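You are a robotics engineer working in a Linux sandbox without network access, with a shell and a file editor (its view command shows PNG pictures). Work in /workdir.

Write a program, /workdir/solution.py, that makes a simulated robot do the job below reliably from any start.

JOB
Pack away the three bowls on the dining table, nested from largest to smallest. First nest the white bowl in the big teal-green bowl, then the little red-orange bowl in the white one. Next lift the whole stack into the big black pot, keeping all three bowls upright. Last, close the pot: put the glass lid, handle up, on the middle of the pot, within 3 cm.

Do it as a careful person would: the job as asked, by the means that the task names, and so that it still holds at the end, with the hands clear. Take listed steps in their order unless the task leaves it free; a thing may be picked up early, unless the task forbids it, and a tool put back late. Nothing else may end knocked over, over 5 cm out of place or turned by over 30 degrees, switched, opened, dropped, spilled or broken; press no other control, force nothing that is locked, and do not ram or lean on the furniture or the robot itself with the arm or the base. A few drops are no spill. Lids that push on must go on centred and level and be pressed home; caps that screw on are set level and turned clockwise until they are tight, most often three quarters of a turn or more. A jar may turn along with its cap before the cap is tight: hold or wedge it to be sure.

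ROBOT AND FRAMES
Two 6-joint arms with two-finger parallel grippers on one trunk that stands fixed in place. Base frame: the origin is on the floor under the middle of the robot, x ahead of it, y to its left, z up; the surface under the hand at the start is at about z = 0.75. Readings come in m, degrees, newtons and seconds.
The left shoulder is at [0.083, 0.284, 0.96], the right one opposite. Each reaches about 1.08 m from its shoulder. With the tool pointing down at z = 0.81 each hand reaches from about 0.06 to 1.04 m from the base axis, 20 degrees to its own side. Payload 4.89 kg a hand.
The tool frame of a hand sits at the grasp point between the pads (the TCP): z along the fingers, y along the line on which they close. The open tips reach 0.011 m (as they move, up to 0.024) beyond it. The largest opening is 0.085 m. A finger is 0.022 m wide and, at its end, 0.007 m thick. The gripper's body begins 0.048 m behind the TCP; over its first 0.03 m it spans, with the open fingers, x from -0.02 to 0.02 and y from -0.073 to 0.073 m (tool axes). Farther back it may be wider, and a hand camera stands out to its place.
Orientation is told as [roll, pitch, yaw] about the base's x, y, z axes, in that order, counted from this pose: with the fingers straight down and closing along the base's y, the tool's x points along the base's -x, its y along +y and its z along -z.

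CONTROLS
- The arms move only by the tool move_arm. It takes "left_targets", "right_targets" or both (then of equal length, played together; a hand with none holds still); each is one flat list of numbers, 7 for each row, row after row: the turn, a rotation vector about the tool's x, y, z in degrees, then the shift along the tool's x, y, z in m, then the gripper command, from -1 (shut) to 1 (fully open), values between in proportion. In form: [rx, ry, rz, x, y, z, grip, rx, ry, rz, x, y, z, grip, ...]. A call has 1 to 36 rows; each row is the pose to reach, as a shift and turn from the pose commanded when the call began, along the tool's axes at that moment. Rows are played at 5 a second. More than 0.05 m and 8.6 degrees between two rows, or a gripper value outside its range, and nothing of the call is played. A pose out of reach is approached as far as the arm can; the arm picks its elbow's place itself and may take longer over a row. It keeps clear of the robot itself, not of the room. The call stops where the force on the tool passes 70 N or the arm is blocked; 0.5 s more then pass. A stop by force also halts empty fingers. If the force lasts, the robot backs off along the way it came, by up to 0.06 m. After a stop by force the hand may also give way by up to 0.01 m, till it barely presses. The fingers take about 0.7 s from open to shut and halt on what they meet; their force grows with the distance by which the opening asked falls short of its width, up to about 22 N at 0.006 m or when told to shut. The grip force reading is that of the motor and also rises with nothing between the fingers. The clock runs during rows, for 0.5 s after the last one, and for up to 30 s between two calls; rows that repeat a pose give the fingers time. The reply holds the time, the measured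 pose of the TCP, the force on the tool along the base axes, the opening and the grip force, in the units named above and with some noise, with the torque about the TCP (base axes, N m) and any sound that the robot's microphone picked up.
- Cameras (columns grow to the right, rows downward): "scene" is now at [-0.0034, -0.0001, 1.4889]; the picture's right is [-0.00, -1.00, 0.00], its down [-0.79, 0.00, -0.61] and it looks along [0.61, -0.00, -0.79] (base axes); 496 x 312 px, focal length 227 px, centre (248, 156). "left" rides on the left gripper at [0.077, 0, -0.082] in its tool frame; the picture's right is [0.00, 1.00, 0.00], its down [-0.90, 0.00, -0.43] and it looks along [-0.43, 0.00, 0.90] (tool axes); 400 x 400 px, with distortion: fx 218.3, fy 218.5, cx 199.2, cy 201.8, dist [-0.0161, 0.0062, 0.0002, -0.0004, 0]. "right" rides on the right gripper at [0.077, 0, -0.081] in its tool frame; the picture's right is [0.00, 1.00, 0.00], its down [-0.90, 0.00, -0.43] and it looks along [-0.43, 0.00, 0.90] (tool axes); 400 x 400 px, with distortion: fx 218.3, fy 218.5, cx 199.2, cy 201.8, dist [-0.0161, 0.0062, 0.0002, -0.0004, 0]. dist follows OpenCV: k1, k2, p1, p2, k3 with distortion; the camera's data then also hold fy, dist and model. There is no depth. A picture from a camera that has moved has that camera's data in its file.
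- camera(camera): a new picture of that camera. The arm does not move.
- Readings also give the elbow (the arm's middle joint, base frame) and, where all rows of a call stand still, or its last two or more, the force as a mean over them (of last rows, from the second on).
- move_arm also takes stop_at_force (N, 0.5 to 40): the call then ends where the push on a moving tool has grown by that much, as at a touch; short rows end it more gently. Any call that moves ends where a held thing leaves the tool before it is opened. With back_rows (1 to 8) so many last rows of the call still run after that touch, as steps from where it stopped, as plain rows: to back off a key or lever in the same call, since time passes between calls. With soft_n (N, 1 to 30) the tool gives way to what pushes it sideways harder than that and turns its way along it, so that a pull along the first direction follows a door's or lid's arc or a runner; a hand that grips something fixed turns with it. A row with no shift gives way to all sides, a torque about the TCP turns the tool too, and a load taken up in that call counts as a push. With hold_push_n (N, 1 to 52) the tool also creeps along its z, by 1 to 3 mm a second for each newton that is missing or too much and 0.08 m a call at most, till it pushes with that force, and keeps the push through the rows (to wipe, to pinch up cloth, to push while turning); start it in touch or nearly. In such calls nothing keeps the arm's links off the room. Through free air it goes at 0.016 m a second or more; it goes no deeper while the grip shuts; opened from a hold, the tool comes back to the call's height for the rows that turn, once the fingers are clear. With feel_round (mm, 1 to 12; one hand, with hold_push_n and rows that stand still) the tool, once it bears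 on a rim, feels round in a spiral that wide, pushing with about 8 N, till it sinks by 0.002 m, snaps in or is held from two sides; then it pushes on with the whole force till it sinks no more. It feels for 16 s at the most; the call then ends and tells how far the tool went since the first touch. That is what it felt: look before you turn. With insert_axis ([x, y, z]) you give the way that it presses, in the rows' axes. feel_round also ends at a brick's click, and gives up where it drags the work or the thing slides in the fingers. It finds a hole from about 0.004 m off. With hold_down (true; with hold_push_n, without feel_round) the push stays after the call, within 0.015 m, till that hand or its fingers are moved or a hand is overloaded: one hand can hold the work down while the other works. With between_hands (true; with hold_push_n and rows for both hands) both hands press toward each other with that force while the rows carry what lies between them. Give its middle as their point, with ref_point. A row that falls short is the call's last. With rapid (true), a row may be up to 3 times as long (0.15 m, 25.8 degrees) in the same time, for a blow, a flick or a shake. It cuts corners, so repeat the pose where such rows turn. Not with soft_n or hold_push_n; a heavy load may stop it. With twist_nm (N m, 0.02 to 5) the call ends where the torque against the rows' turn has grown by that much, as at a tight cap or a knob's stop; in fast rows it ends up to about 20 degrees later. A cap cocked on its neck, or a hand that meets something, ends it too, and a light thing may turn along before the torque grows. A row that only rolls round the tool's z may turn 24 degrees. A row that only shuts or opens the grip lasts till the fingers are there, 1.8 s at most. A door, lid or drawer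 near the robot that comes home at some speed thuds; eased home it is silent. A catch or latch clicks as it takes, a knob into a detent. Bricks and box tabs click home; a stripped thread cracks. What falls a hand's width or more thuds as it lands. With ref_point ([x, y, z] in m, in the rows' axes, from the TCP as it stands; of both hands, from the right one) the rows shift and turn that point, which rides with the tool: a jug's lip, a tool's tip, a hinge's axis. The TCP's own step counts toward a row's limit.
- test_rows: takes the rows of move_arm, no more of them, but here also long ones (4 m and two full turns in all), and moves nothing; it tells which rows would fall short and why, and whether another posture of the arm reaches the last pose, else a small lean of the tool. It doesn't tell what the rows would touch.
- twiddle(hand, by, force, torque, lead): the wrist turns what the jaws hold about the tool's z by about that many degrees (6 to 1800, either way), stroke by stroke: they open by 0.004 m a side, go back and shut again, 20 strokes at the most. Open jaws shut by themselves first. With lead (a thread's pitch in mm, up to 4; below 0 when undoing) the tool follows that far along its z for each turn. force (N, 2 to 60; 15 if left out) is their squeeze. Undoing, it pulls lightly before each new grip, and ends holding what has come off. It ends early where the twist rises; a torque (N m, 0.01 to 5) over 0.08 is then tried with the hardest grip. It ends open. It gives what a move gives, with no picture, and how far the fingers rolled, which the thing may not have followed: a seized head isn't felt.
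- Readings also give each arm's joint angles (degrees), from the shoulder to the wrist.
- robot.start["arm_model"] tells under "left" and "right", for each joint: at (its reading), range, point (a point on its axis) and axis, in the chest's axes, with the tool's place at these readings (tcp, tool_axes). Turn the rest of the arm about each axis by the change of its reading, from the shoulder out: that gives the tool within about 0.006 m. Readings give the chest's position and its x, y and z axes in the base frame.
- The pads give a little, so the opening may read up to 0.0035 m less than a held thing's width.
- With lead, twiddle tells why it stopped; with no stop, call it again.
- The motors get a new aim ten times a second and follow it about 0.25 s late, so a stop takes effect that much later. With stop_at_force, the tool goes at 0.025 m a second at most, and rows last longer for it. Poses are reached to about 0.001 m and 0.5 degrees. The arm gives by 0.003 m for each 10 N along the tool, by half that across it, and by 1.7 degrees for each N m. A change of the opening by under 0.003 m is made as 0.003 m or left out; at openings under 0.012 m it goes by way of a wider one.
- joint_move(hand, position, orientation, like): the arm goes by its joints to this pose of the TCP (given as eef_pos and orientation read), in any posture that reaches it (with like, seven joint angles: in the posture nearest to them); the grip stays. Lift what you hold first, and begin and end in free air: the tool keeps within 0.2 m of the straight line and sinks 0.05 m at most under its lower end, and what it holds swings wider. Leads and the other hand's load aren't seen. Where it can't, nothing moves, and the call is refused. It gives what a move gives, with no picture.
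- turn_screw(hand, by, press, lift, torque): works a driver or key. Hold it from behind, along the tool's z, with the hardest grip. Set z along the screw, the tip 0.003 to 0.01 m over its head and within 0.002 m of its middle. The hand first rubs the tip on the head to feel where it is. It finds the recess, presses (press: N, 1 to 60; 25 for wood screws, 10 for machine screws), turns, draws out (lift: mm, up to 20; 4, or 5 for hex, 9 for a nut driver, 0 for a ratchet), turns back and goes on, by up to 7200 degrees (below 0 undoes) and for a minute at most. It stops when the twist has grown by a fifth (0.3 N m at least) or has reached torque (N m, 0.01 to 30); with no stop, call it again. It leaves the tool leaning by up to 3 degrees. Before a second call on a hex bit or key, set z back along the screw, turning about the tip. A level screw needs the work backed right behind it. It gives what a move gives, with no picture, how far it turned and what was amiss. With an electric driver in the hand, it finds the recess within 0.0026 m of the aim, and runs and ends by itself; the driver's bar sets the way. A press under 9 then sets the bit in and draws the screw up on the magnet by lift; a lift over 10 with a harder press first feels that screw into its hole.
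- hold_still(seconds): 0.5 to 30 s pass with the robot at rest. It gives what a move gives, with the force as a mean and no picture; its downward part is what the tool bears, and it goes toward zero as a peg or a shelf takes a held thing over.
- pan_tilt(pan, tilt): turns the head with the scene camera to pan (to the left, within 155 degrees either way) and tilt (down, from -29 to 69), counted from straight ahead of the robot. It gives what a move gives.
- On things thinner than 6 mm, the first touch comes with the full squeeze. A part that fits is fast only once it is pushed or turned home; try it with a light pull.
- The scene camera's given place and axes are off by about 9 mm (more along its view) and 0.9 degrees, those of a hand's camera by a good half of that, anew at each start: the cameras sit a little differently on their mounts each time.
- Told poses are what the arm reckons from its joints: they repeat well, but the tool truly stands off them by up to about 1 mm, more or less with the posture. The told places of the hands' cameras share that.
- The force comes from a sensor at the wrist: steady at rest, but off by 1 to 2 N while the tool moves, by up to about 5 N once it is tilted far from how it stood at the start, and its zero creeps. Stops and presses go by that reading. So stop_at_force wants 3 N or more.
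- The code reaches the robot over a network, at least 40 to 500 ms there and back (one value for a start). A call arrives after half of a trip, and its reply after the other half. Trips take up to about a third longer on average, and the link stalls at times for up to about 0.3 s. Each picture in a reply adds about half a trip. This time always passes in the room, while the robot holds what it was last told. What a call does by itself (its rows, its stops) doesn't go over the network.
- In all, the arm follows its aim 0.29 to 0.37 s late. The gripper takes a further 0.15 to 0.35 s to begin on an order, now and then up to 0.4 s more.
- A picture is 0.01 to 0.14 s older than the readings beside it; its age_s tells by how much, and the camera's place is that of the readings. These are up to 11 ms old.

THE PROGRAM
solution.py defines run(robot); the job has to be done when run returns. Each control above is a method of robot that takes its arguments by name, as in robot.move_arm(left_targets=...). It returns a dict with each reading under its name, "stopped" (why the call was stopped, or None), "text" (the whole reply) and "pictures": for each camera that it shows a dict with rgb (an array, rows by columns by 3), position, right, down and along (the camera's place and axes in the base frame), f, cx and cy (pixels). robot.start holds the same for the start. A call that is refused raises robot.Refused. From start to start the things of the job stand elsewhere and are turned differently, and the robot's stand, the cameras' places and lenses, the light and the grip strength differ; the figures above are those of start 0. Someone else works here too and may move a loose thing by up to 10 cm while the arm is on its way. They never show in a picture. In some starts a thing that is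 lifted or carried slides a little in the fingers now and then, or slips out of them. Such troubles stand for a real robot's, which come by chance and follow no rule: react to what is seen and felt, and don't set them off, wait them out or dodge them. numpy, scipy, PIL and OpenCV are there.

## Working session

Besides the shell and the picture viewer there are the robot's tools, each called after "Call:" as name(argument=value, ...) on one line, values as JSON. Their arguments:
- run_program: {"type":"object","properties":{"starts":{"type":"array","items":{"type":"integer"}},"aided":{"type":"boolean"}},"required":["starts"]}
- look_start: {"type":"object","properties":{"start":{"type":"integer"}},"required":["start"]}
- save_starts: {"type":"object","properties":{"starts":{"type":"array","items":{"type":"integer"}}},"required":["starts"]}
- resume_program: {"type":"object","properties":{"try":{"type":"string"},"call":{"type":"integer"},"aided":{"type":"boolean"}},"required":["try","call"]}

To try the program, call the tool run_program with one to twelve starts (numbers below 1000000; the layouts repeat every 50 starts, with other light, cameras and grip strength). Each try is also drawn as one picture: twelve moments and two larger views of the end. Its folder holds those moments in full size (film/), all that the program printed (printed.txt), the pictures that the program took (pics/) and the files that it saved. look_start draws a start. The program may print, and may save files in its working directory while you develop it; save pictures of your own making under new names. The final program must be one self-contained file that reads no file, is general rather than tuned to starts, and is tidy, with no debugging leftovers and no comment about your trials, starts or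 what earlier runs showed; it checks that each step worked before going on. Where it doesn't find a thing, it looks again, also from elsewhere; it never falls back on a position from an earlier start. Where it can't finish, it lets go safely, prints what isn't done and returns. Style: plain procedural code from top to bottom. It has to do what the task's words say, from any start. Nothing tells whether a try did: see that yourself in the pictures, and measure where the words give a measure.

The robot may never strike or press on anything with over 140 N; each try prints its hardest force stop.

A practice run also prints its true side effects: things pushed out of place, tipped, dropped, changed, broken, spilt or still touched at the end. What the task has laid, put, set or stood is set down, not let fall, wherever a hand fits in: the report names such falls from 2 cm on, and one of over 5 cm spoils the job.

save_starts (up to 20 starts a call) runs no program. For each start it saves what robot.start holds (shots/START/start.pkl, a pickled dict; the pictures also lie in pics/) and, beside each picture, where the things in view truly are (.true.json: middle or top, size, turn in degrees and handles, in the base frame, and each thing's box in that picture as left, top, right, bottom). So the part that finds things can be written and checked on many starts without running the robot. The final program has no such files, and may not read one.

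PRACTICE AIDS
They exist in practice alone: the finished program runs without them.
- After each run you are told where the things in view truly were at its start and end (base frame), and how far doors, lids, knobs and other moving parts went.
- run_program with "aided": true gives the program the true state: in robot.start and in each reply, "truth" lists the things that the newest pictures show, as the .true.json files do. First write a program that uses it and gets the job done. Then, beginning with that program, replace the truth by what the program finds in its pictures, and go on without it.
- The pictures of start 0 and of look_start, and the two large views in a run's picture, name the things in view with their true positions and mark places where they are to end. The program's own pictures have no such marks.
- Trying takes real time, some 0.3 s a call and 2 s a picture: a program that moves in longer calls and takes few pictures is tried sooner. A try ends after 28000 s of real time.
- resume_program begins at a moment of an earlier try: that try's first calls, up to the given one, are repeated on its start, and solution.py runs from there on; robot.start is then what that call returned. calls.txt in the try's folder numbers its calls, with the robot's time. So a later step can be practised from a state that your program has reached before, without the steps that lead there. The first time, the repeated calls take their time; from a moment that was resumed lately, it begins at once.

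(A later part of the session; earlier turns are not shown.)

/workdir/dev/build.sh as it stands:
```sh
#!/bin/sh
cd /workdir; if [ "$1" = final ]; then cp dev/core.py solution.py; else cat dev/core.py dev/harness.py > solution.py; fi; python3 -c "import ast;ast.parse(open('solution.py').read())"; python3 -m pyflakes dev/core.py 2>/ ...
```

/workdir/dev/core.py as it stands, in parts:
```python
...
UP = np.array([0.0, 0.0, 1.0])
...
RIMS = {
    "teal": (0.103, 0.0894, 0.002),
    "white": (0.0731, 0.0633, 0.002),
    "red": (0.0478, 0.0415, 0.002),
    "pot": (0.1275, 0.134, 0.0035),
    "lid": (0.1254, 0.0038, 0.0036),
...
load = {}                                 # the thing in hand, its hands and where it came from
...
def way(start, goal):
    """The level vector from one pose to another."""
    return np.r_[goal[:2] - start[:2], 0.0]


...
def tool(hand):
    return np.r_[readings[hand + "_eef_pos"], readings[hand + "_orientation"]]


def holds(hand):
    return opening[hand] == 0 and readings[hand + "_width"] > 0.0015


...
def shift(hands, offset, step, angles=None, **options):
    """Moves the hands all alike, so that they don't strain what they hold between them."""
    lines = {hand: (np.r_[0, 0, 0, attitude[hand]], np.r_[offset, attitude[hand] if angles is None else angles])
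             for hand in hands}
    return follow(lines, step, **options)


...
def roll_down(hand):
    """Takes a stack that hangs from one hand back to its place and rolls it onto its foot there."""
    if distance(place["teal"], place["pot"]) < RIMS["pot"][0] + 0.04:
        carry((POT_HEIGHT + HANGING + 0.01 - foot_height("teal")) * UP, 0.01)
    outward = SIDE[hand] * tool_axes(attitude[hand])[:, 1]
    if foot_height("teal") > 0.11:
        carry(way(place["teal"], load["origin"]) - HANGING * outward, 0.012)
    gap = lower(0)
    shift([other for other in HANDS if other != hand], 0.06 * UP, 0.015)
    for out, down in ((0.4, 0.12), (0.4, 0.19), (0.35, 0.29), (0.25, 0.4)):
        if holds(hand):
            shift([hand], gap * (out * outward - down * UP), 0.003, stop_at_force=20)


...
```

Call:
run_program(starts=[20,21,22,23,24,25,26,27,28,29])

```text
start 20: the program ran to its end; ended at 256 s after 175 calls; force stops 0; side effects: none; picture: runs/021_start20/film.png
truly, at the start (base frame, m): soup bowl middle [0.326, 0.308, 0.783], turned -116.0 degrees; snack bowl middle [0.398, 0.057, 0.796], turned 85.0 degrees; salsa bowl middle [0.56, 0.37, 0.772], turned 90.0 degrees; stock pot top [0.67, 0.08, 0.755], turned 90.0 degrees; pot lid middle [0.588, -0.266, 0.783], turned -97.0 degrees; stock pot middle [0.67, 0.08, 0.816], turned 90.0 degrees; domino middle [0.514, 0.409, 0.754], turned 160.0 degrees; domino middle [0.532, 0.461, 0.754], turned 137.0 degrees; domino middle [0.594, 0.46, 0.754], turned 152.0 degrees; domino middle [0.52, 0.511, 0.754], turned -176.0 degrees; domino middle [0.577, 0.51, 0.754], turned -118.0 degrees; domino middle [0.709, 0.404, 0.754], turned 158.0 degrees; domino middle [0.642, 0.493, 0.754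], turned 164.0 degrees; domino middle [0.684, 0.462, 0.754], turned -129.0 degrees; domino middle [0.571, 0.581, 0.754], turned 157.0 degrees; domino middle [0.485, 0.597, 0.754], turned -26.0 degrees
truly, at the end (base frame, m): soup bowl middle [0.667, 0.075, 0.794], turned -116.0 degrees; snack bowl middle [0.665, 0.085, 0.8], turned 80.0 degrees; salsa bowl middle [0.667, 0.07, 0.79], turned 87.0 degrees; pot lid middle [0.671, 0.081, 0.916], turned -141.0 degrees; stock pot middle [0.67, 0.08, 0.816], turned 90.0 degrees; domino box middle [0.38, 0.6, 0.775], turned 94.0 degrees; domino middle [0.52, 0.511, 0.754], turned -176.0 degrees; domino middle [0.485, 0.597, 0.754], turned -26.0 degrees; domino middle [0.532, 0.461, 0.754], turned 137.0 degrees; domino middle [0.577, 0.51, 0.754], turned -118.0 degrees; domino middle [0.514, 0.409, 0.754], turned 160.0 degrees; domino middle [0.503, 0.641, 0.754], turned -84.0 degrees; domino middle [0.571, 0.581, 0.754], turned 157.0 degrees; domino middle [0.594, 0.46, 0.754], turned 152.0 degrees; domino middle [0.55, 0.644, 0.754], turned 123.0 degrees; domino middle [0.634, 0.578, 0.754], turned 126.0 degrees
truly, parts that move: remote cooler key slides from 0 (shut) to 2 (open) mm: -0 at the start, -0 to -0 on the way, -0 at the end; remote warmer key slides from 0 (shut) to 2 (open) mm: -0 at the start, -0 to -0 on the way, -0 at the end; remote power key slides from 0 (shut) to 2 (open) mm: -0 at the start, -0 to -0 on the way, -0 at the end
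Done: the bowls are nested in the closed pot.

start 21: the program ran to its end; ended at 254 s after 169 calls; force stops 0; side effects: none; picture: runs/021_start21/film.png
truly, at the start (base frame, m): soup bowl middle [0.344, 0.311, 0.783], turned -55.0 degrees; snack bowl middle [0.358, 0.067, 0.796], turned -179.0 degrees; salsa bowl middle [0.56, 0.37, 0.772], turned 90.0 degrees; stock pot top [0.67, 0.08, 0.755], turned 90.0 degrees; pot lid middle [0.532, -0.259, 0.783], turned -94.0 degrees; stock pot middle [0.67, 0.08, 0.816], turned 90.0 degrees; domino middle [0.593, 0.46, 0.754], turned 152.0 degrees; domino middle [0.642, 0.494, 0.754], turned 164.0 degrees; domino middle [0.531, 0.462, 0.754], turned 137.0 degrees; domino middle [0.684, 0.463, 0.754], turned -129.0 degrees; domino middle [0.577, 0.51, 0.754], turned -118.0 degrees; domino middle [0.514, 0.409, 0.754], turned 160.0 degrees; domino middle [0.709, 0.405, 0.754], turned 158.0 degrees; domino middle [0.52, 0.512, 0.754], turned -176.0 degrees; domino middle [0.634, 0.579, 0.754], turned 126.0 degrees; domino middle [0.571, 0.581, 0.754], turned 157.0 degrees
truly, at the end (base frame, m): soup bowl middle [0.671, 0.076, 0.794], turned -48.0 degrees; snack bowl middle [0.671, 0.083, 0.8], turned -178.0 degrees; salsa bowl middle [0.67, 0.076, 0.79], turned 91.0 degrees; pot lid middle [0.669, 0.08, 0.916], turned -140.0 degrees; stock pot middle [0.67, 0.08, 0.816], turned 90.0 degrees; domino box middle [0.38, 0.6, 0.775], turned 94.0 degrees; domino middle [0.52, 0.512, 0.754], turned -176.0 degrees; domino middle [0.485, 0.597, 0.754], turned -26.0 degrees; domino middle [0.531, 0.462, 0.754], turned 137.0 degrees; domino middle [0.577, 0.51, 0.754], turned -118.0 degrees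; domino middle [0.514, 0.41, 0.754], turned 160.0 degrees; domino middle [0.503, 0.641, 0.754], turned -84.0 degrees; domino middle [0.571, 0.581, 0.754], turned 157.0 degrees; domino middle [0.593, 0.46, 0.754], turned 152.0 degrees; domino middle [0.55, 0.644, 0.754], turned 123.0 degrees; domino middle [0.634, 0.579, 0.754], turned 126.0 degrees
truly, parts that move: remote cooler key slides from 0 (shut) to 2 (open) mm: -0 at the start, -0 to -0 on the way, -0 at the end; remote warmer key slides from 0 (shut) to 2 (open) mm: -0 at the start, -0 to -0 on the way, -0 at the end; remote power key slides from 0 (shut) to 2 (open) mm: -0 at the start, -0 to -0 on the way, -0 at the end
Done: the bowls are nested in the closed pot.

start 22: the program ran to its end; ended at 251 s after 175 calls; force stops 0; side effects: none; picture: runs/021_start22/film.png
truly, at the start (base frame, m): soup bowl middle [0.393, 0.37, 0.783], turned 112.0 degrees; snack bowl middle [0.416, 0.081, 0.796], turned 94.0 degrees; salsa bowl middle [0.61, 0.37, 0.772], turned 90.0 degrees; stock pot top [0.718, 0.11, 0.755], turned 99.0 degrees; pot lid middle [0.556, -0.28, 0.783], turned -13.0 degrees; stock pot middle [0.718, 0.11, 0.816], turned 99.0 degrees; domino middle [0.57, 0.511, 0.754], turned -176.0 degrees; domino middle [0.582, 0.461, 0.754], turned 137.0 degrees; domino middle [0.535, 0.597, 0.754], turned -26.0 degrees; domino middle [0.627, 0.51, 0.754], turned -118.0 degrees; domino box middle [0.43, 0.6, 0.775], turned 94.0 degrees; domino middle [0.564, 0.409, 0.754], turned 160.0 degrees; domino middle [0.621, 0.581, 0.754], turned 157.0 degrees; domino middle [0.644, 0.46, 0.754], turned 152.0 degrees; domino middle [0.553, 0.641, 0.754], turned -84.0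 degrees; domino middle [0.6, 0.644, 0.754], turned 123.0 degrees
truly, at the end (base frame, m): soup bowl middle [0.72, 0.11, 0.794], turned 106.0 degrees; snack bowl middle [0.72, 0.115, 0.8], turned 97.0 degrees; salsa bowl middle [0.722, 0.106, 0.79], turned 90.0 degrees; pot lid middle [0.718, 0.109, 0.916], turned 39.0 degrees; stock pot middle [0.718, 0.11, 0.816], turned 99.0 degrees; domino box middle [0.43, 0.6, 0.775], turned 94.0 degrees; domino middle [0.535, 0.597, 0.754], turned -26.0 degrees; domino middle [0.57, 0.511, 0.754], turned -176.0 degrees; domino middle [0.582, 0.461, 0.754], turned 137.0 degrees; domino middle [0.563, 0.411, 0.754], turned 160.0 degrees; domino middle [0.553, 0.641, 0.754], turned -84.0 degrees; domino middle [0.627, 0.51, 0.754], turned -118.0 degrees; domino middle [0.621, 0.581, 0.754], turned 157.0 degrees; domino middle [0.6, 0.644, 0.754], turned 123.0 degrees; domino middle [0.644, 0.46, 0.754], turned 152.0 degrees; domino middle [0.684, 0.578, 0.754], turned 126.0 degrees
truly, parts that move: remote cooler key slides from 0 (shut) to 2 (open) mm: -0 at the start, -0 to -0 on the way, -0 at the end; remote warmer key slides from 0 (shut) to 2 (open) mm: -0 at the start, -0 to -0 on the way, -0 at the end
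Done: the bowls are nested in the closed pot.

start 23: the program ran to its end; ended at 262 s after 171 calls; force stops 0; side effects: none; picture: runs/021_start23/film.png
truly, at the start (base frame, m): soup bowl middle [0.471, 0.294, 0.783], turned -180.0 degrees; snack bowl middle [0.401, 0.067, 0.796], turned -167.0 degrees; salsa bowl middle [0.61, 0.37, 0.772], turned 90.0 degrees; stock pot top [0.72, 0.08, 0.755], turned 90.0 degrees; pot lid middle [0.544, -0.295, 0.783], turned 94.0 degrees; stock pot middle [0.72, 0.08, 0.816], turned 90.0 degrees; domino middle [0.564, 0.409, 0.754], turned 160.0 degrees; domino middle [0.582, 0.461, 0.754], turned 137.0 degrees; domino middle [0.644, 0.46, 0.754], turned 152.0 degrees; domino middle [0.57, 0.511, 0.754], turned -176.0 degrees; domino middle [0.627, 0.51, 0.754], turned -118.0 degrees; domino middle [0.692, 0.493, 0.754], turned 164.0 degrees; domino middle [0.734, 0.462, 0.754], turned -129.0 degrees; domino middle [0.759, 0.404, 0.754], turned 158.0 degrees; domino middle [0.621, 0.581, 0.754], turned 157.0 degrees; domino middle [0.535, 0.597, 0.754], turned -26.0 degrees
truly, at the end (base frame, m): soup bowl middle [0.72, 0.083, 0.794], turned -179.0 degrees; snack bowl middle [0.719, 0.076, 0.8], turned -165.0 degrees; salsa bowl middle [0.72, 0.082, 0.79], turned 89.0 degrees; pot lid middle [0.721, 0.079, 0.916], turned 37.0 degrees; stock pot middle [0.72, 0.08, 0.816], turned 90.0 degrees; domino box middle [0.43, 0.6, 0.775], turned 94.0 degrees; domino middle [0.535, 0.597, 0.754], turned -26.0 degrees; domino middle [0.57, 0.511, 0.754], turned -176.0 degrees; domino middle [0.582, 0.461, 0.754], turned 137.0 degrees; domino middle [0.559, 0.415, 0.754], turned 161.0 degrees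; domino middle [0.553, 0.641, 0.754], turned -84.0 degrees; domino middle [0.627, 0.51, 0.754], turned -118.0 degrees; domino middle [0.621, 0.581, 0.754], turned 157.0 degrees; domino middle [0.6, 0.644, 0.754], turned 123.0 degrees; domino middle [0.644, 0.46, 0.754], turned 152.0 degrees; domino middle [0.684, 0.578, 0.754], turned 126.0 degrees
truly, parts that move: remote cooler key slides from 0 (shut) to 2 (open) mm: -0 at the start, -0 to -0 on the way, -0 at the end; remote warmer key slides from 0 (shut) to 2 (open) mm: -0 at the start, -0 to -0 on the way, -0 at the end; remote power key slides from 0 (shut) to 2 (open) mm: -0 at the start, -0 to -0 on the way, -0 at the end
Done: the bowls are nested in the closed pot.

start 24: the program ran to its end; ended at 318 s after 170 calls; force stops 0; side effects: none; picture: runs/021_start24/film.png
truly, at the start (base frame, m): soup bowl middle [0.375, 0.291, 0.783], turned 79.0 degrees; snack bowl middle [0.401, -0.012, 0.796], turned -10.0 degrees; salsa bowl middle [0.56, 0.32, 0.772], turned 90.0 degrees; stock pot top [0.67, 0.03, 0.755], turned 90.0 degrees; pot lid middle [0.626, -0.35, 0.783], turned 86.0 degrees; stock pot middle [0.67, 0.03, 0.816], turned 90.0 degrees; domino middle [0.594, 0.41, 0.754], turned 152.0 degrees; domino middle [0.514, 0.359, 0.754], turned 160.0 degrees; domino middle [0.532, 0.411, 0.754], turned 137.0 degrees; domino middle [0.709, 0.354, 0.754], turned 158.0 degrees; domino middle [0.684, 0.412, 0.754], turned -129.0 degrees; domino middle [0.642, 0.443, 0.754], turned 164.0 degrees; domino middle [0.577, 0.46, 0.754], turned -118.0 degrees; domino middle [0.52, 0.461, 0.754], turned -176.0 degrees; domino middle [0.768, 0.377, 0.754], turned -20.0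 degrees; domino middle [0.634, 0.528, 0.754], turned 126.0 degrees
truly, at the end (base frame, m): soup bowl middle [0.671, 0.025, 0.794], turned 72.0 degrees; snack bowl middle [0.67, 0.029, 0.8], turned -13.0 degrees; salsa bowl middle [0.672, 0.025, 0.79], turned 88.0 degrees; pot lid middle [0.672, 0.03, 0.916], turned 36.0 degrees; stock pot middle [0.67, 0.03, 0.816], turned 90.0 degrees; domino box middle [0.38, 0.55, 0.775], turned 94.0 degrees; domino middle [0.485, 0.547, 0.754], turned -26.0 degrees; domino middle [0.503, 0.591, 0.754], turned -84.0 degrees; domino middle [0.52, 0.461, 0.754], turned -176.0 degrees; domino middle [0.571, 0.531, 0.754], turned 157.0 degrees; domino middle [0.55, 0.594, 0.754], turned 123.0 degrees; domino middle [0.532, 0.411, 0.754], turned 137.0 degrees; domino middle [0.577, 0.46, 0.754], turned -118.0 degrees; domino middle [0.513, 0.361, 0.754], turned 161.0 degrees; domino middle [0.594, 0.41, 0.754], turned 152.0 degrees; domino middle [0.634, 0.528, 0.754], turned 126.0 degrees
truly, parts that move: remote cooler key slides from 0 (shut) to 2 (open) mm: -0 at the start, -0 to -0 on the way, -0 at the end; remote warmer key slides from 0 (shut) to 2 (open) mm: -0 at the start, -0 to -0 on the way, -0 at the end; remote power key slides from 0 (shut) to 2 (open) mm: -0 at the start, -0 to -0 on the way, -0 at the end
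Done: the bowls are nested in the closed pot.

start 25: the program ran to its end; ended at 286 s after 171 calls; force stops 0; side effects: none; picture: runs/021_start25/film.png
truly, at the start (base frame, m): soup bowl middle [0.32, 0.295, 0.783], turned 4.0 degrees; snack bowl middle [0.339, 0.056, 0.796], turned 3.0 degrees; salsa bowl middle [0.56, 0.37, 0.772], turned 90.0 degrees; stock pot top [0.67, 0.08, 0.755], turned 90.0 degrees; pot lid middle [0.379, -0.269, 0.783], turned -91.0 degrees; stock pot middle [0.67, 0.08, 0.816], turned 90.0 degrees; domino middle [0.532, 0.461, 0.754], turned 137.0 degrees; domino middle [0.514, 0.409, 0.754], turned 160.0 degrees; domino middle [0.52, 0.511, 0.754], turned -176.0 degrees; domino middle [0.594, 0.46, 0.754], turned 152.0 degrees; domino middle [0.577, 0.51, 0.754], turned -118.0 degrees; domino middle [0.642, 0.493, 0.754], turned 164.0 degrees; domino middle [0.571, 0.581, 0.754], turned 157.0 degrees; domino middle [0.485, 0.597, 0.754], turned -26.0 degrees; domino middle [0.684, 0.462, 0.754], turned -129.0 degrees; domino middle [0.634, 0.578, 0.754], turned 126.0 degrees
truly, at the end (base frame, m): soup bowl middle [0.666, 0.087, 0.794], turned 12.0 degrees; snack bowl middle [0.667, 0.079, 0.8], turned 6.0 degrees; salsa bowl middle [0.665, 0.087, 0.79], turned 92.0 degrees; stock pot top [0.67, 0.08, 0.755], turned 90.0 degrees; pot lid middle [0.669, 0.078, 0.916], turned -141.0 degrees; stock pot middle [0.67, 0.08, 0.816], turned 90.0 degrees; domino box middle [0.38, 0.6, 0.775], turned 94.0 degrees; domino middle [0.52, 0.511, 0.754], turned -176.0 degrees; domino middle [0.485, 0.597, 0.754], turned -26.0 degrees; domino middle [0.532, 0.461, 0.754], turned 137.0 degrees; domino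 middle [0.513, 0.411, 0.754], turned 161.0 degrees; domino middle [0.577, 0.51, 0.754], turned -118.0 degrees; domino middle [0.503, 0.641, 0.754], turned -84.0 degrees; domino middle [0.571, 0.581, 0.754], turned 157.0 degrees; domino middle [0.594, 0.46, 0.754], turned 152.0 degrees; domino middle [0.55, 0.644, 0.754], turned 123.0 degrees
truly, parts that move: remote cooler key slides from 0 (shut) to 2 (open) mm: -0 at the start, -0 to -0 on the way, -0 at the end; remote warmer key slides from 0 (shut) to 2 (open) mm: -0 at the start, -0 to -0 on the way, -0 at the end; remote power key slides from 0 (shut) to 2 (open) mm: -0 at the start, -0 to -0 on the way, -0 at the end
Done: the bowls are nested in the closed pot.

start 26: the program ran to its end; ended at 619 s after 325 calls; force stops 0; side effects: none; picture: runs/021_start26/film.png
truly, at the start (base frame, m): soup bowl middle [0.322, 0.311, 0.783], turned 164.0 degrees; snack bowl middle [0.386, 0.038, 0.796], turned 1.0 degrees; salsa bowl middle [0.56, 0.37, 0.772], turned 90.0 degrees; stock pot top [0.644, 0.039, 0.755], turned 89.0 degrees; pot lid middle [0.401, -0.287, 0.783], turned 88.0 degrees; stock pot middle [0.644, 0.039, 0.816], turned 89.0 degrees; domino middle [0.514, 0.409, 0.754], turned 160.0 degrees; domino middle [0.531, 0.462, 0.754], turned 137.0 degrees; domino middle [0.593, 0.46, 0.754], turned 152.0 degrees; domino middle [0.52, 0.512, 0.754], turned -176.0 degrees; domino middle [0.577, 0.51, 0.754], turned -118.0 degrees; domino middle [0.642, 0.494, 0.754], turned 164.0 degrees; domino middle [0.684, 0.463, 0.754], turned -129.0 degrees; domino middle [0.709, 0.405, 0.754], turned 158.0 degrees
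truly, at the end (base frame, m): soup bowl middle [0.645, 0.039, 0.794], turned 170.0 degrees; snack bowl middle [0.647, 0.025, 0.8], turned 17.0 degrees; salsa bowl middle [0.647, 0.052, 0.79], turned 98.0 degrees; stock pot top [0.644, 0.039, 0.755], turned 89.0 degrees; pot lid middle [0.643, 0.037, 0.916], turned 38.0 degrees; stock pot middle [0.644, 0.039, 0.816], turned 89.0 degrees; domino box middle [0.38, 0.6, 0.775], turned 94.0 degrees; domino middle [0.52, 0.512, 0.754], turned -176.0 degrees; domino middle [0.485, 0.597, 0.754], turned -26.0 degrees; domino middle [0.531, 0.462, 0.754], turned 137.0 degrees; domino middle [0.514, 0.41, 0.754], turned 161.0 degrees; domino middle [0.577, 0.51, 0.754], turned -118.0 degrees; domino middle [0.503, 0.641, 0.754], turned -84.0 degrees; domino middle [0.571, 0.581, 0.754], turned 157.0 degrees; domino middle [0.593, 0.46, 0.754], turned 152.0 degrees; domino middle [0.55, 0.644, 0.754], turned 123.0 degrees
truly, parts that move: remote cooler key slides from 0 (shut) to 2 (open) mm: -0 at the start, -0 to -0 on the way, -0 at the end; remote warmer key slides from 0 (shut) to 2 (open) mm: -0 at the start, -0 to -0 on the way, -0 at the end; remote power key slides from 0 (shut) to 2 (open) mm: -0 at the start, -0 to -0 on the way, -0 at the end
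Done: the bowls are nested in the closed pot.

start 27: the program ran to its end; ended at 259 s after 173 calls; force stops 0; side effects: none; picture: runs/021_start27/film.png
truly, at the start (base frame, m): soup bowl middle [0.452, 0.345, 0.783], turned 35.0 degrees; snack bowl middle [0.442, 0.074, 0.796], turned -98.0 degrees; salsa bowl middle [0.66, 0.37, 0.772], turned 90.0 degrees; stock pot top [0.77, 0.08, 0.755], turned 90.0 degrees; pot lid middle [0.72, -0.295, 0.783], turned 85.0 degrees; stock pot middle [0.77, 0.08, 0.816], turned 90.0 degrees; domino middle [0.614, 0.409, 0.754], turned 160.0 degrees; domino middle [0.632, 0.461, 0.754], turned 137.0 degrees; domino middle [0.62, 0.511, 0.754], turned -176.0 degrees; domino middle [0.694, 0.46, 0.754], turned 152.0 degrees; domino box middle [0.48, 0.6, 0.775], turned 94.0 degrees; domino middle [0.677, 0.51, 0.754], turned -118.0 degrees; domino middle [0.585, 0.597, 0.754], turned -26.0 degrees; domino middle [0.742, 0.493, 0.754], turned 164.0 degrees; domino middle [0.671, 0.581, 0.754], turned 157.0 degrees
truly, at the end (base frame, m): soup bowl middle [0.771, 0.086, 0.794], turned 36.0 degrees; snack bowl middle [0.773, 0.08, 0.8], turned -101.0 degrees; salsa bowl middle [0.772, 0.085, 0.79], turned 79.0 degrees; pot lid middle [0.77, 0.081, 0.916], turned 35.0 degrees; stock pot middle [0.77, 0.08, 0.816], turned 90.0 degrees; domino box middle [0.48, 0.6, 0.775], turned 94.0 degrees; domino middle [0.585, 0.597, 0.754], turned -26.0 degrees; domino middle [0.62, 0.511, 0.754], turned -176.0 degrees; domino middle [0.632, 0.461, 0.754], turned 137.0 degrees; domino middle [0.61, 0.415, 0.754], turned 161.0 degrees; domino middle [0.603, 0.641, 0.754], turned -84.0 degrees; domino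 middle [0.677, 0.51, 0.754], turned -118.0 degrees; domino middle [0.671, 0.581, 0.754], turned 157.0 degrees; domino middle [0.65, 0.644, 0.754], turned 123.0 degrees; domino middle [0.694, 0.46, 0.754], turned 152.0 degrees
truly, parts that move: remote cooler key slides from 0 (shut) to 2 (open) mm: -0 at the start, -0 to -0 on the way, -0 at the end; remote warmer key slides from 0 (shut) to 2 (open) mm: -0 at the start, -0 to -0 on the way, -0 at the end; remote power key slides from 0 (shut) to 2 (open) mm: -0 at the start, -0 to -0 on the way, -0 at the end
Done: the bowls are nested in the closed pot.

start 28: the program ran to its end; ended at 257 s after 170 calls; force stops 0; side effects: none; picture: runs/021_start28/film.png
truly, at the start (base frame, m): soup bowl middle [0.436, 0.274, 0.783], turned 90.0 degrees; snack bowl middle [0.42, 0.062, 0.796], turned -85.0 degrees; salsa bowl middle [0.61, 0.32, 0.772], turned 90.0 degrees; stock pot top [0.72, 0.03, 0.755], turned 90.0 degrees; pot lid middle [0.431, -0.324, 0.783], turned 92.0 degrees; stock pot middle [0.72, 0.03, 0.816], turned 90.0 degrees; domino middle [0.564, 0.359, 0.754], turned 160.0 degrees; domino middle [0.582, 0.411, 0.754], turned 137.0 degrees; domino middle [0.644, 0.41, 0.754], turned 152.0 degrees; domino middle [0.57, 0.461, 0.754], turned -176.0 degrees
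truly, at the end (base frame, m): soup bowl middle [0.72, 0.033, 0.794], turned 93.0 degrees; snack bowl middle [0.721, 0.031, 0.8], turned -81.0 degrees; salsa bowl middle [0.722, 0.029, 0.79], turned 90.0 degrees; pot lid middle [0.72, 0.029, 0.916], turned 34.0 degrees; stock pot middle [0.72, 0.03, 0.816], turned 90.0 degrees; domino box middle [0.43, 0.55, 0.775], turned 94.0 degrees; domino middle [0.535, 0.547, 0.754], turned -26.0 degrees; domino middle [0.553, 0.591, 0.754], turned -84.0 degrees; domino middle [0.57, 0.461, 0.754], turned -176.0 degrees; domino middle [0.6, 0.594, 0.754], turned 123.0 degrees; domino middle [0.582, 0.411, 0.754], turned 137.0 degrees; domino middle [0.621, 0.531, 0.754], turned 157.0 degrees; domino middle [0.627, 0.46, 0.754], turned -118.0 degrees; domino middle [0.562, 0.362, 0.754], turned 160.0 degrees; domino middle [0.644, 0.41, 0.754], turned 152.0 degrees; domino middle [0.533, 0.733, 0.754], turned -53.0 degrees
truly, parts that move: remote cooler key slides from 0 (shut) to 2 (open) mm: -0 at the start, -0 to -0 on the way, -0 at the end; remote warmer key slides from 0 (shut) to 2 (open) mm: -0 at the start, -0 to -0 on the way, -0 at the end; remote power key slides from 0 (shut) to 2 (open) mm: -0 at the start, -0 to -0 on the way, -0 at the end
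Done: the bowls are nested in the closed pot.

start 29: the program ran to its end; ended at 248 s after 169 calls; force stops 0; side effects: none; picture: runs/021_start29/film.png
truly, at the start (base frame, m): soup bowl middle [0.373, 0.337, 0.783], turned -164.0 degrees; snack bowl middle [0.357, 0.046, 0.796], turned 76.0 degrees; salsa bowl middle [0.56, 0.37, 0.772], turned 90.0 degrees; stock pot top [0.67, 0.08, 0.755], turned 90.0 degrees; pot lid middle [0.467, -0.272, 0.783], turned -4.0 degrees; stock pot middle [0.67, 0.08, 0.816], turned 90.0 degrees; domino middle [0.514, 0.409, 0.754], turned 160.0 degrees; domino middle [0.532, 0.461, 0.754], turned 137.0 degrees; domino middle [0.594, 0.46, 0.754], turned 152.0 degrees; domino middle [0.52, 0.511, 0.754], turned -176.0 degrees; domino middle [0.577, 0.51, 0.754], turned -118.0 degrees; domino middle [0.642, 0.493, 0.754], turned 164.0 degrees; domino middle [0.684, 0.462, 0.754], turned -129.0 degrees; domino middle [0.709, 0.404, 0.754], turned 158.0 degrees; domino middle [0.571, 0.581, 0.754], turned 157.0 degrees; domino middle [0.485, 0.597, 0.754], turned -26.0 degrees
truly, at the end (base frame, m): soup bowl middle [0.673, 0.08, 0.794], turned -165.0 degrees; snack bowl middle [0.671, 0.082, 0.8], turned 76.0 degrees; salsa bowl middle [0.673, 0.079, 0.79], turned 89.0 degrees; pot lid middle [0.668, 0.078, 0.916], turned 39.0 degrees; stock pot middle [0.67, 0.08, 0.816], turned 90.0 degrees; domino box middle [0.38, 0.6, 0.775], turned 94.0 degrees; domino middle [0.52, 0.511, 0.754], turned -176.0 degrees; domino middle [0.485, 0.597, 0.754], turned -26.0 degrees; domino middle [0.532, 0.461, 0.754], turned 137.0 degrees; domino middle [0.514, 0.41, 0.754], turned 161.0 degrees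; domino middle [0.577, 0.51, 0.754], turned -118.0 degrees; domino middle [0.503, 0.641, 0.754], turned -84.0 degrees; domino middle [0.571, 0.581, 0.754], turned 157.0 degrees; domino middle [0.594, 0.46, 0.754], turned 152.0 degrees; domino middle [0.55, 0.644, 0.754], turned 123.0 degrees; domino middle [0.634, 0.578, 0.754], turned 126.0 degrees
truly, parts that move: remote cooler key slides from 0 (shut) to 2 (open) mm: -0 at the start, -0 to -0 on the way, -0 at the end; remote warmer key slides from 0 (shut) to 2 (open) mm: -0 at the start, -0 to -0 on the way, -0 at the end; remote power key slides from 0 (shut) to 2 (open) mm: -0 at the start, -0 to -0 on the way, -0 at the end
Done: the bowls are nested in the closed pot.
```

```bash
cd /workdir; ls runs/021_start26; head -c 600 runs/021_start26/calls.txt; echo; wc -l runs/021_start26/calls.txt; grep -n -i -E "stop|left the|thud" runs/021_start26/calls.txt | cut -c1-200 | head -40
```

```text
calls.txt
film
film.png
pics
printed.txt
solution.py
1 4.1 s move_arm
2 6.4 s move_arm
3 6.5 s camera
4 10.3 s move_arm
5 10.4 s camera
6 15.8 s move_arm
7 15.9 s camera
8 19.0 s move_arm
9 19.1 s camera
10 20.9 s move_arm
11 21.0 s camera
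12 22.7 s move_arm
13 24.6 s move_arm
14 27.1 s move_arm
15 27.2 s camera
16 30.6 s move_arm
17 30.7 s camera
18 36.0 s move_arm
19 36.1 s camera
20 39.5 s move_arm
21 39.6 s camera
22 41.5 s move_arm
23 41.6 s camera
24 43.6 s move_arm
25 46.5 s move_arm
26 46.6 s camera
27 49.3 s move_arm
28 49.3 s camera
29 52.5 s move_arm
30 52.6 s camera
31 52.9 s test_rows
32 53.0 s test_rows
33 53.1 s test_rows
34 53.2 
325 runs/021_start26/calls.txt
```

View /workdir/runs/021_start26/film.png

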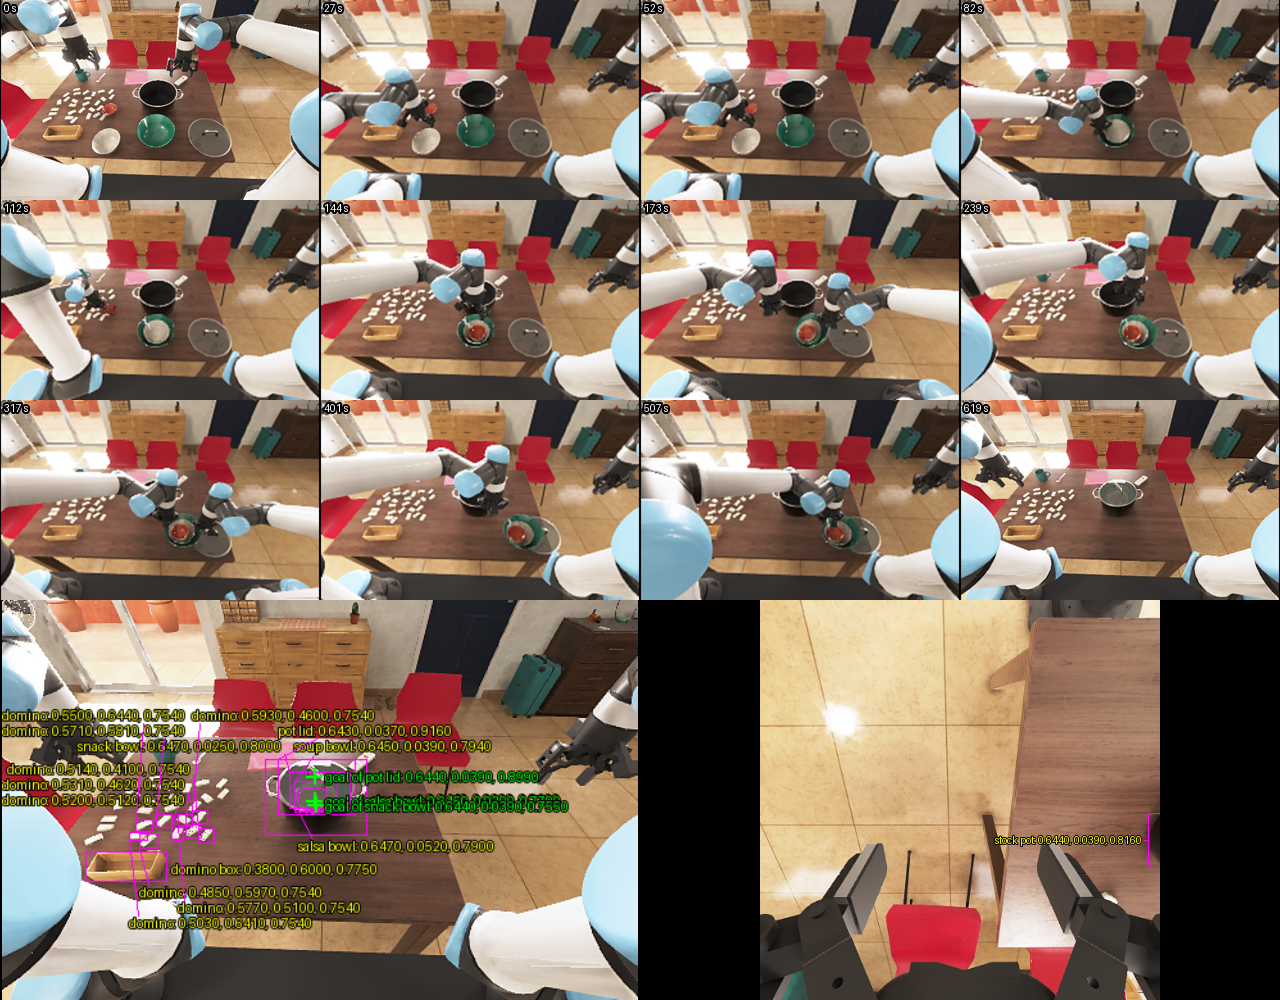

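```bash
cd /workdir; python3 - <<'E'
s=open('dev/core.py').read()
old='''            shift([hand], gap * (out * outward - down * UP), 0.003, stop_at_force=20)
'''
new=old+'''    if holds(hand) and tool(hand)[2] < load["origin"][2] + 0.035:
        shift([hand], way(tool(hand), load["origin"]) + RIMS["teal"][0] * outward, 0.005, stop_at_force=15)
'''
s=s.replace(old,new)
s=s.replace('"""Takes a stack that hangs from one hand back to its place and rolls it onto its foot there."""','"""Rolls a stack that hangs from one hand back onto its foot and slides it to where it stood."""')
open('dev/core.py','w').write(s)
E
dev/build.sh
```

```text
1019 solution.py
```

Call:
run_program(starts=[26,60,66], aided=true)

```text
start 26: the program ran to its end; ended at 309 s after 201 calls; force stops 0; side effects: none; picture: runs/022_start26/film.png
truly, at the start (base frame, m): soup bowl middle [0.322, 0.311, 0.783], turned 164.0 degrees; snack bowl middle [0.386, 0.038, 0.796], turned 1.0 degrees; salsa bowl middle [0.56, 0.37, 0.772], turned 90.0 degrees; stock pot top [0.644, 0.039, 0.755], turned 89.0 degrees; pot lid middle [0.401, -0.287, 0.783], turned 88.0 degrees; stock pot middle [0.644, 0.039, 0.816], turned 89.0 degrees; domino middle [0.514, 0.409, 0.754], turned 160.0 degrees; domino middle [0.531, 0.462, 0.754], turned 137.0 degrees; domino middle [0.593, 0.46, 0.754], turned 152.0 degrees; domino middle [0.52, 0.512, 0.754], turned -176.0 degrees; domino middle [0.577, 0.51, 0.754], turned -118.0 degrees; domino middle [0.642, 0.494, 0.754], turned 164.0 degrees; domino middle [0.684, 0.463, 0.754], turned -129.0 degrees; domino middle [0.709, 0.405, 0.754], turned 158.0 degrees
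truly, at the end (base frame, m): soup bowl middle [0.645, 0.037, 0.794], turned 166.0 degrees; snack bowl middle [0.644, 0.037, 0.8], turned 2.0 degrees; salsa bowl middle [0.645, 0.036, 0.79], turned 90.0 degrees; pot lid middle [0.642, 0.038, 0.916], turned 38.0 degrees; stock pot middle [0.644, 0.039, 0.816], turned 89.0 degrees; domino box middle [0.38, 0.6, 0.775], turned 94.0 degrees; domino middle [0.52, 0.512, 0.754], turned -176.0 degrees; domino middle [0.485, 0.597, 0.754], turned -26.0 degrees; domino middle [0.531, 0.462, 0.754], turned 137.0 degrees; domino middle [0.513, 0.412, 0.754], turned 161.0 degrees; domino middle [0.577, 0.51, 0.754], turned -118.0 degrees; domino middle [0.503, 0.641, 0.754], turned -84.0 degrees; domino middle [0.571, 0.581, 0.754], turned 157.0 degrees; domino middle [0.593, 0.46, 0.754], turned 152.0 degrees; domino middle [0.55, 0.644, 0.754], turned 123.0 degrees; domino middle [0.634, 0.579, 0.754], turned 126.0 degrees
truly, parts that move: remote cooler key slides from 0 (shut) to 2 (open) mm: -0 at the start, -0 to -0 on the way, -0 at the end; remote warmer key slides from 0 (shut) to 2 (open) mm: -0 at the start, -0 to -0 on the way, -0 at the end; remote power key slides from 0 (shut) to 2 (open) mm: -0 at the start, -0 to -0 on the way, -0 at the end
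Done: the bowls are nested in the closed pot.
clock 309.1 |

start 60: the program ran to its end; ended at 254 s after 169 calls; force stops 0; side effects: none; picture: runs/022_start60/film.png
truly, at the start (base frame, m): soup bowl middle [0.432, 0.29, 0.783], turned 165.0 degrees; snack bowl middle [0.515, 0.031, 0.796], turned 94.0 degrees; salsa bowl middle [0.66, 0.37, 0.772], turned 90.0 degrees; stock pot top [0.77, 0.08, 0.755], turned 90.0 degrees; pot lid middle [0.691, -0.28, 0.783], turned -176.0 degrees; stock pot middle [0.77, 0.08, 0.816], turned 90.0 degrees; domino middle [0.614, 0.409, 0.754], turned 160.0 degrees; domino middle [0.632, 0.461, 0.754], turned 137.0 degrees; domino middle [0.694, 0.46, 0.754], turned 152.0 degrees; domino middle [0.62, 0.511, 0.754], turned -176.0 degrees; domino middle [0.677, 0.51, 0.754], turned -118.0 degrees; domino middle [0.742, 0.493, 0.754], turned 164.0 degrees; domino middle [0.784, 0.462, 0.754], turned -129.0 degrees; domino middle [0.585, 0.597, 0.754], turned -26.0 degrees; domino middle [0.671, 0.581, 0.754], turned 157.0 degrees; domino box middle [0.48, 0.6, 0.775], turned 94.0 degrees
truly, at the end (base frame, m): soup bowl middle [0.771, 0.08, 0.794], turned 167.0 degrees; snack bowl middle [0.769, 0.081, 0.8], turned 96.0 degrees; salsa bowl middle [0.771, 0.079, 0.79], turned 88.0 degrees; pot lid middle [0.768, 0.081, 0.916], turned -145.0 degrees; stock pot middle [0.77, 0.08, 0.816], turned 90.0 degrees; domino box middle [0.48, 0.6, 0.775], turned 94.0 degrees; domino middle [0.585, 0.597, 0.754], turned -26.0 degrees; domino middle [0.62, 0.511, 0.754], turned -176.0 degrees; domino middle [0.632, 0.461, 0.754], turned 137.0 degrees; domino middle [0.609, 0.415, 0.754], turned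 161.0 degrees; domino middle [0.603, 0.641, 0.754], turned -84.0 degrees; domino middle [0.677, 0.51, 0.754], turned -118.0 degrees; domino middle [0.671, 0.581, 0.754], turned 157.0 degrees; domino middle [0.65, 0.644, 0.754], turned 123.0 degrees; domino middle [0.694, 0.46, 0.754], turned 152.0 degrees
truly, parts that move: remote cooler key slides from 0 (shut) to 2 (open) mm: -0 at the start, -0 to -0 on the way, -0 at the end; remote warmer key slides from 0 (shut) to 2 (open) mm: -0 at the start, -0 to -0 on the way, -0 at the end; remote power key slides from 0 (shut) to 2 (open) mm: -0 at the start, -0 to -0 on the way, -0 at the end
Done: the bowls are nested in the closed pot.
clock 254.3 |

start 66: the program ran to its end; ended at 374 s after 230 calls; force stops 0; side effects: none; picture: runs/022_start66/film.png
truly, at the start (base frame, m): soup bowl middle [0.409, 0.263, 0.783], turned 15.0 degrees; snack bowl middle [0.426, -0.013, 0.796], turned -179.0 degrees; salsa bowl middle [0.61, 0.32, 0.772], turned 90.0 degrees; stock pot top [0.72, 0.03, 0.755], turned 90.0 degrees; pot lid middle [0.52, -0.28, 0.783], turned 90.0 degrees; stock pot middle [0.72, 0.03, 0.816], turned 90.0 degrees; domino middle [0.564, 0.359, 0.754], turned 160.0 degrees; domino middle [0.582, 0.411, 0.754], turned 137.0 degrees; domino middle [0.57, 0.461, 0.754], turned -176.0 degrees; domino box middle [0.43, 0.55, 0.775], turned 94.0 degrees; domino middle [0.644, 0.41, 0.754], turned 152.0 degrees; domino middle [0.627, 0.46, 0.754], turned -118.0 degrees; domino middle [0.535, 0.547, 0.754], turned -26.0 degrees
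truly, at the end (base frame, m): soup bowl middle [0.719, 0.047, 0.794], turned 14.0 degrees; snack bowl middle [0.72, 0.032, 0.8], turned -178.0 degrees; salsa bowl middle [0.722, 0.06, 0.79], turned 87.0 degrees; stock pot top [0.72, 0.03, 0.755], turned 90.0 degrees; pot lid middle [0.718, 0.03, 0.916], turned 34.0 degrees; stock pot middle [0.72, 0.03, 0.816], turned 90.0 degrees; domino box middle [0.43, 0.55, 0.775], turned 94.0 degrees; domino middle [0.535, 0.547, 0.754], turned -26.0 degrees; domino middle [0.553, 0.591, 0.754], turned -84.0 degrees; domino middle [0.57, 0.461, 0.754], turned -176.0 degrees; domino middle [0.6, 0.594, 0.754], turned 123.0 degrees; domino middle [0.582, 0.411, 0.754], turned 137.0 degrees; domino middle [0.621, 0.531, 0.754], turned 157.0 degrees; domino middle [0.627, 0.46, 0.754], turned -118.0 degrees; domino middle [0.564, 0.359, 0.754], turned 160.0 degrees; domino middle [0.644, 0.41, 0.754], turned 152.0 degrees
truly, parts that move: remote cooler key slides from 0 (shut) to 2 (open) mm: -0 at the start, -0 to -0 on the way, -0 at the end; remote warmer key slides from 0 (shut) to 2 (open) mm: -0 at the start, -0 to -0 on the way, -0 at the end; remote power key slides from 0 (shut) to 2 (open) mm: -0 at the start, -0 to -0 on the way, -0 at the end
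Done: the bowls are nested in the closed pot.
clock 373.6 | t117 MOVED red 0.071 | t117 none:red@take | t202 stow>set_in_pot>lift>carry: row 5 (left hand): the held thing left  z0.95/0.95
```

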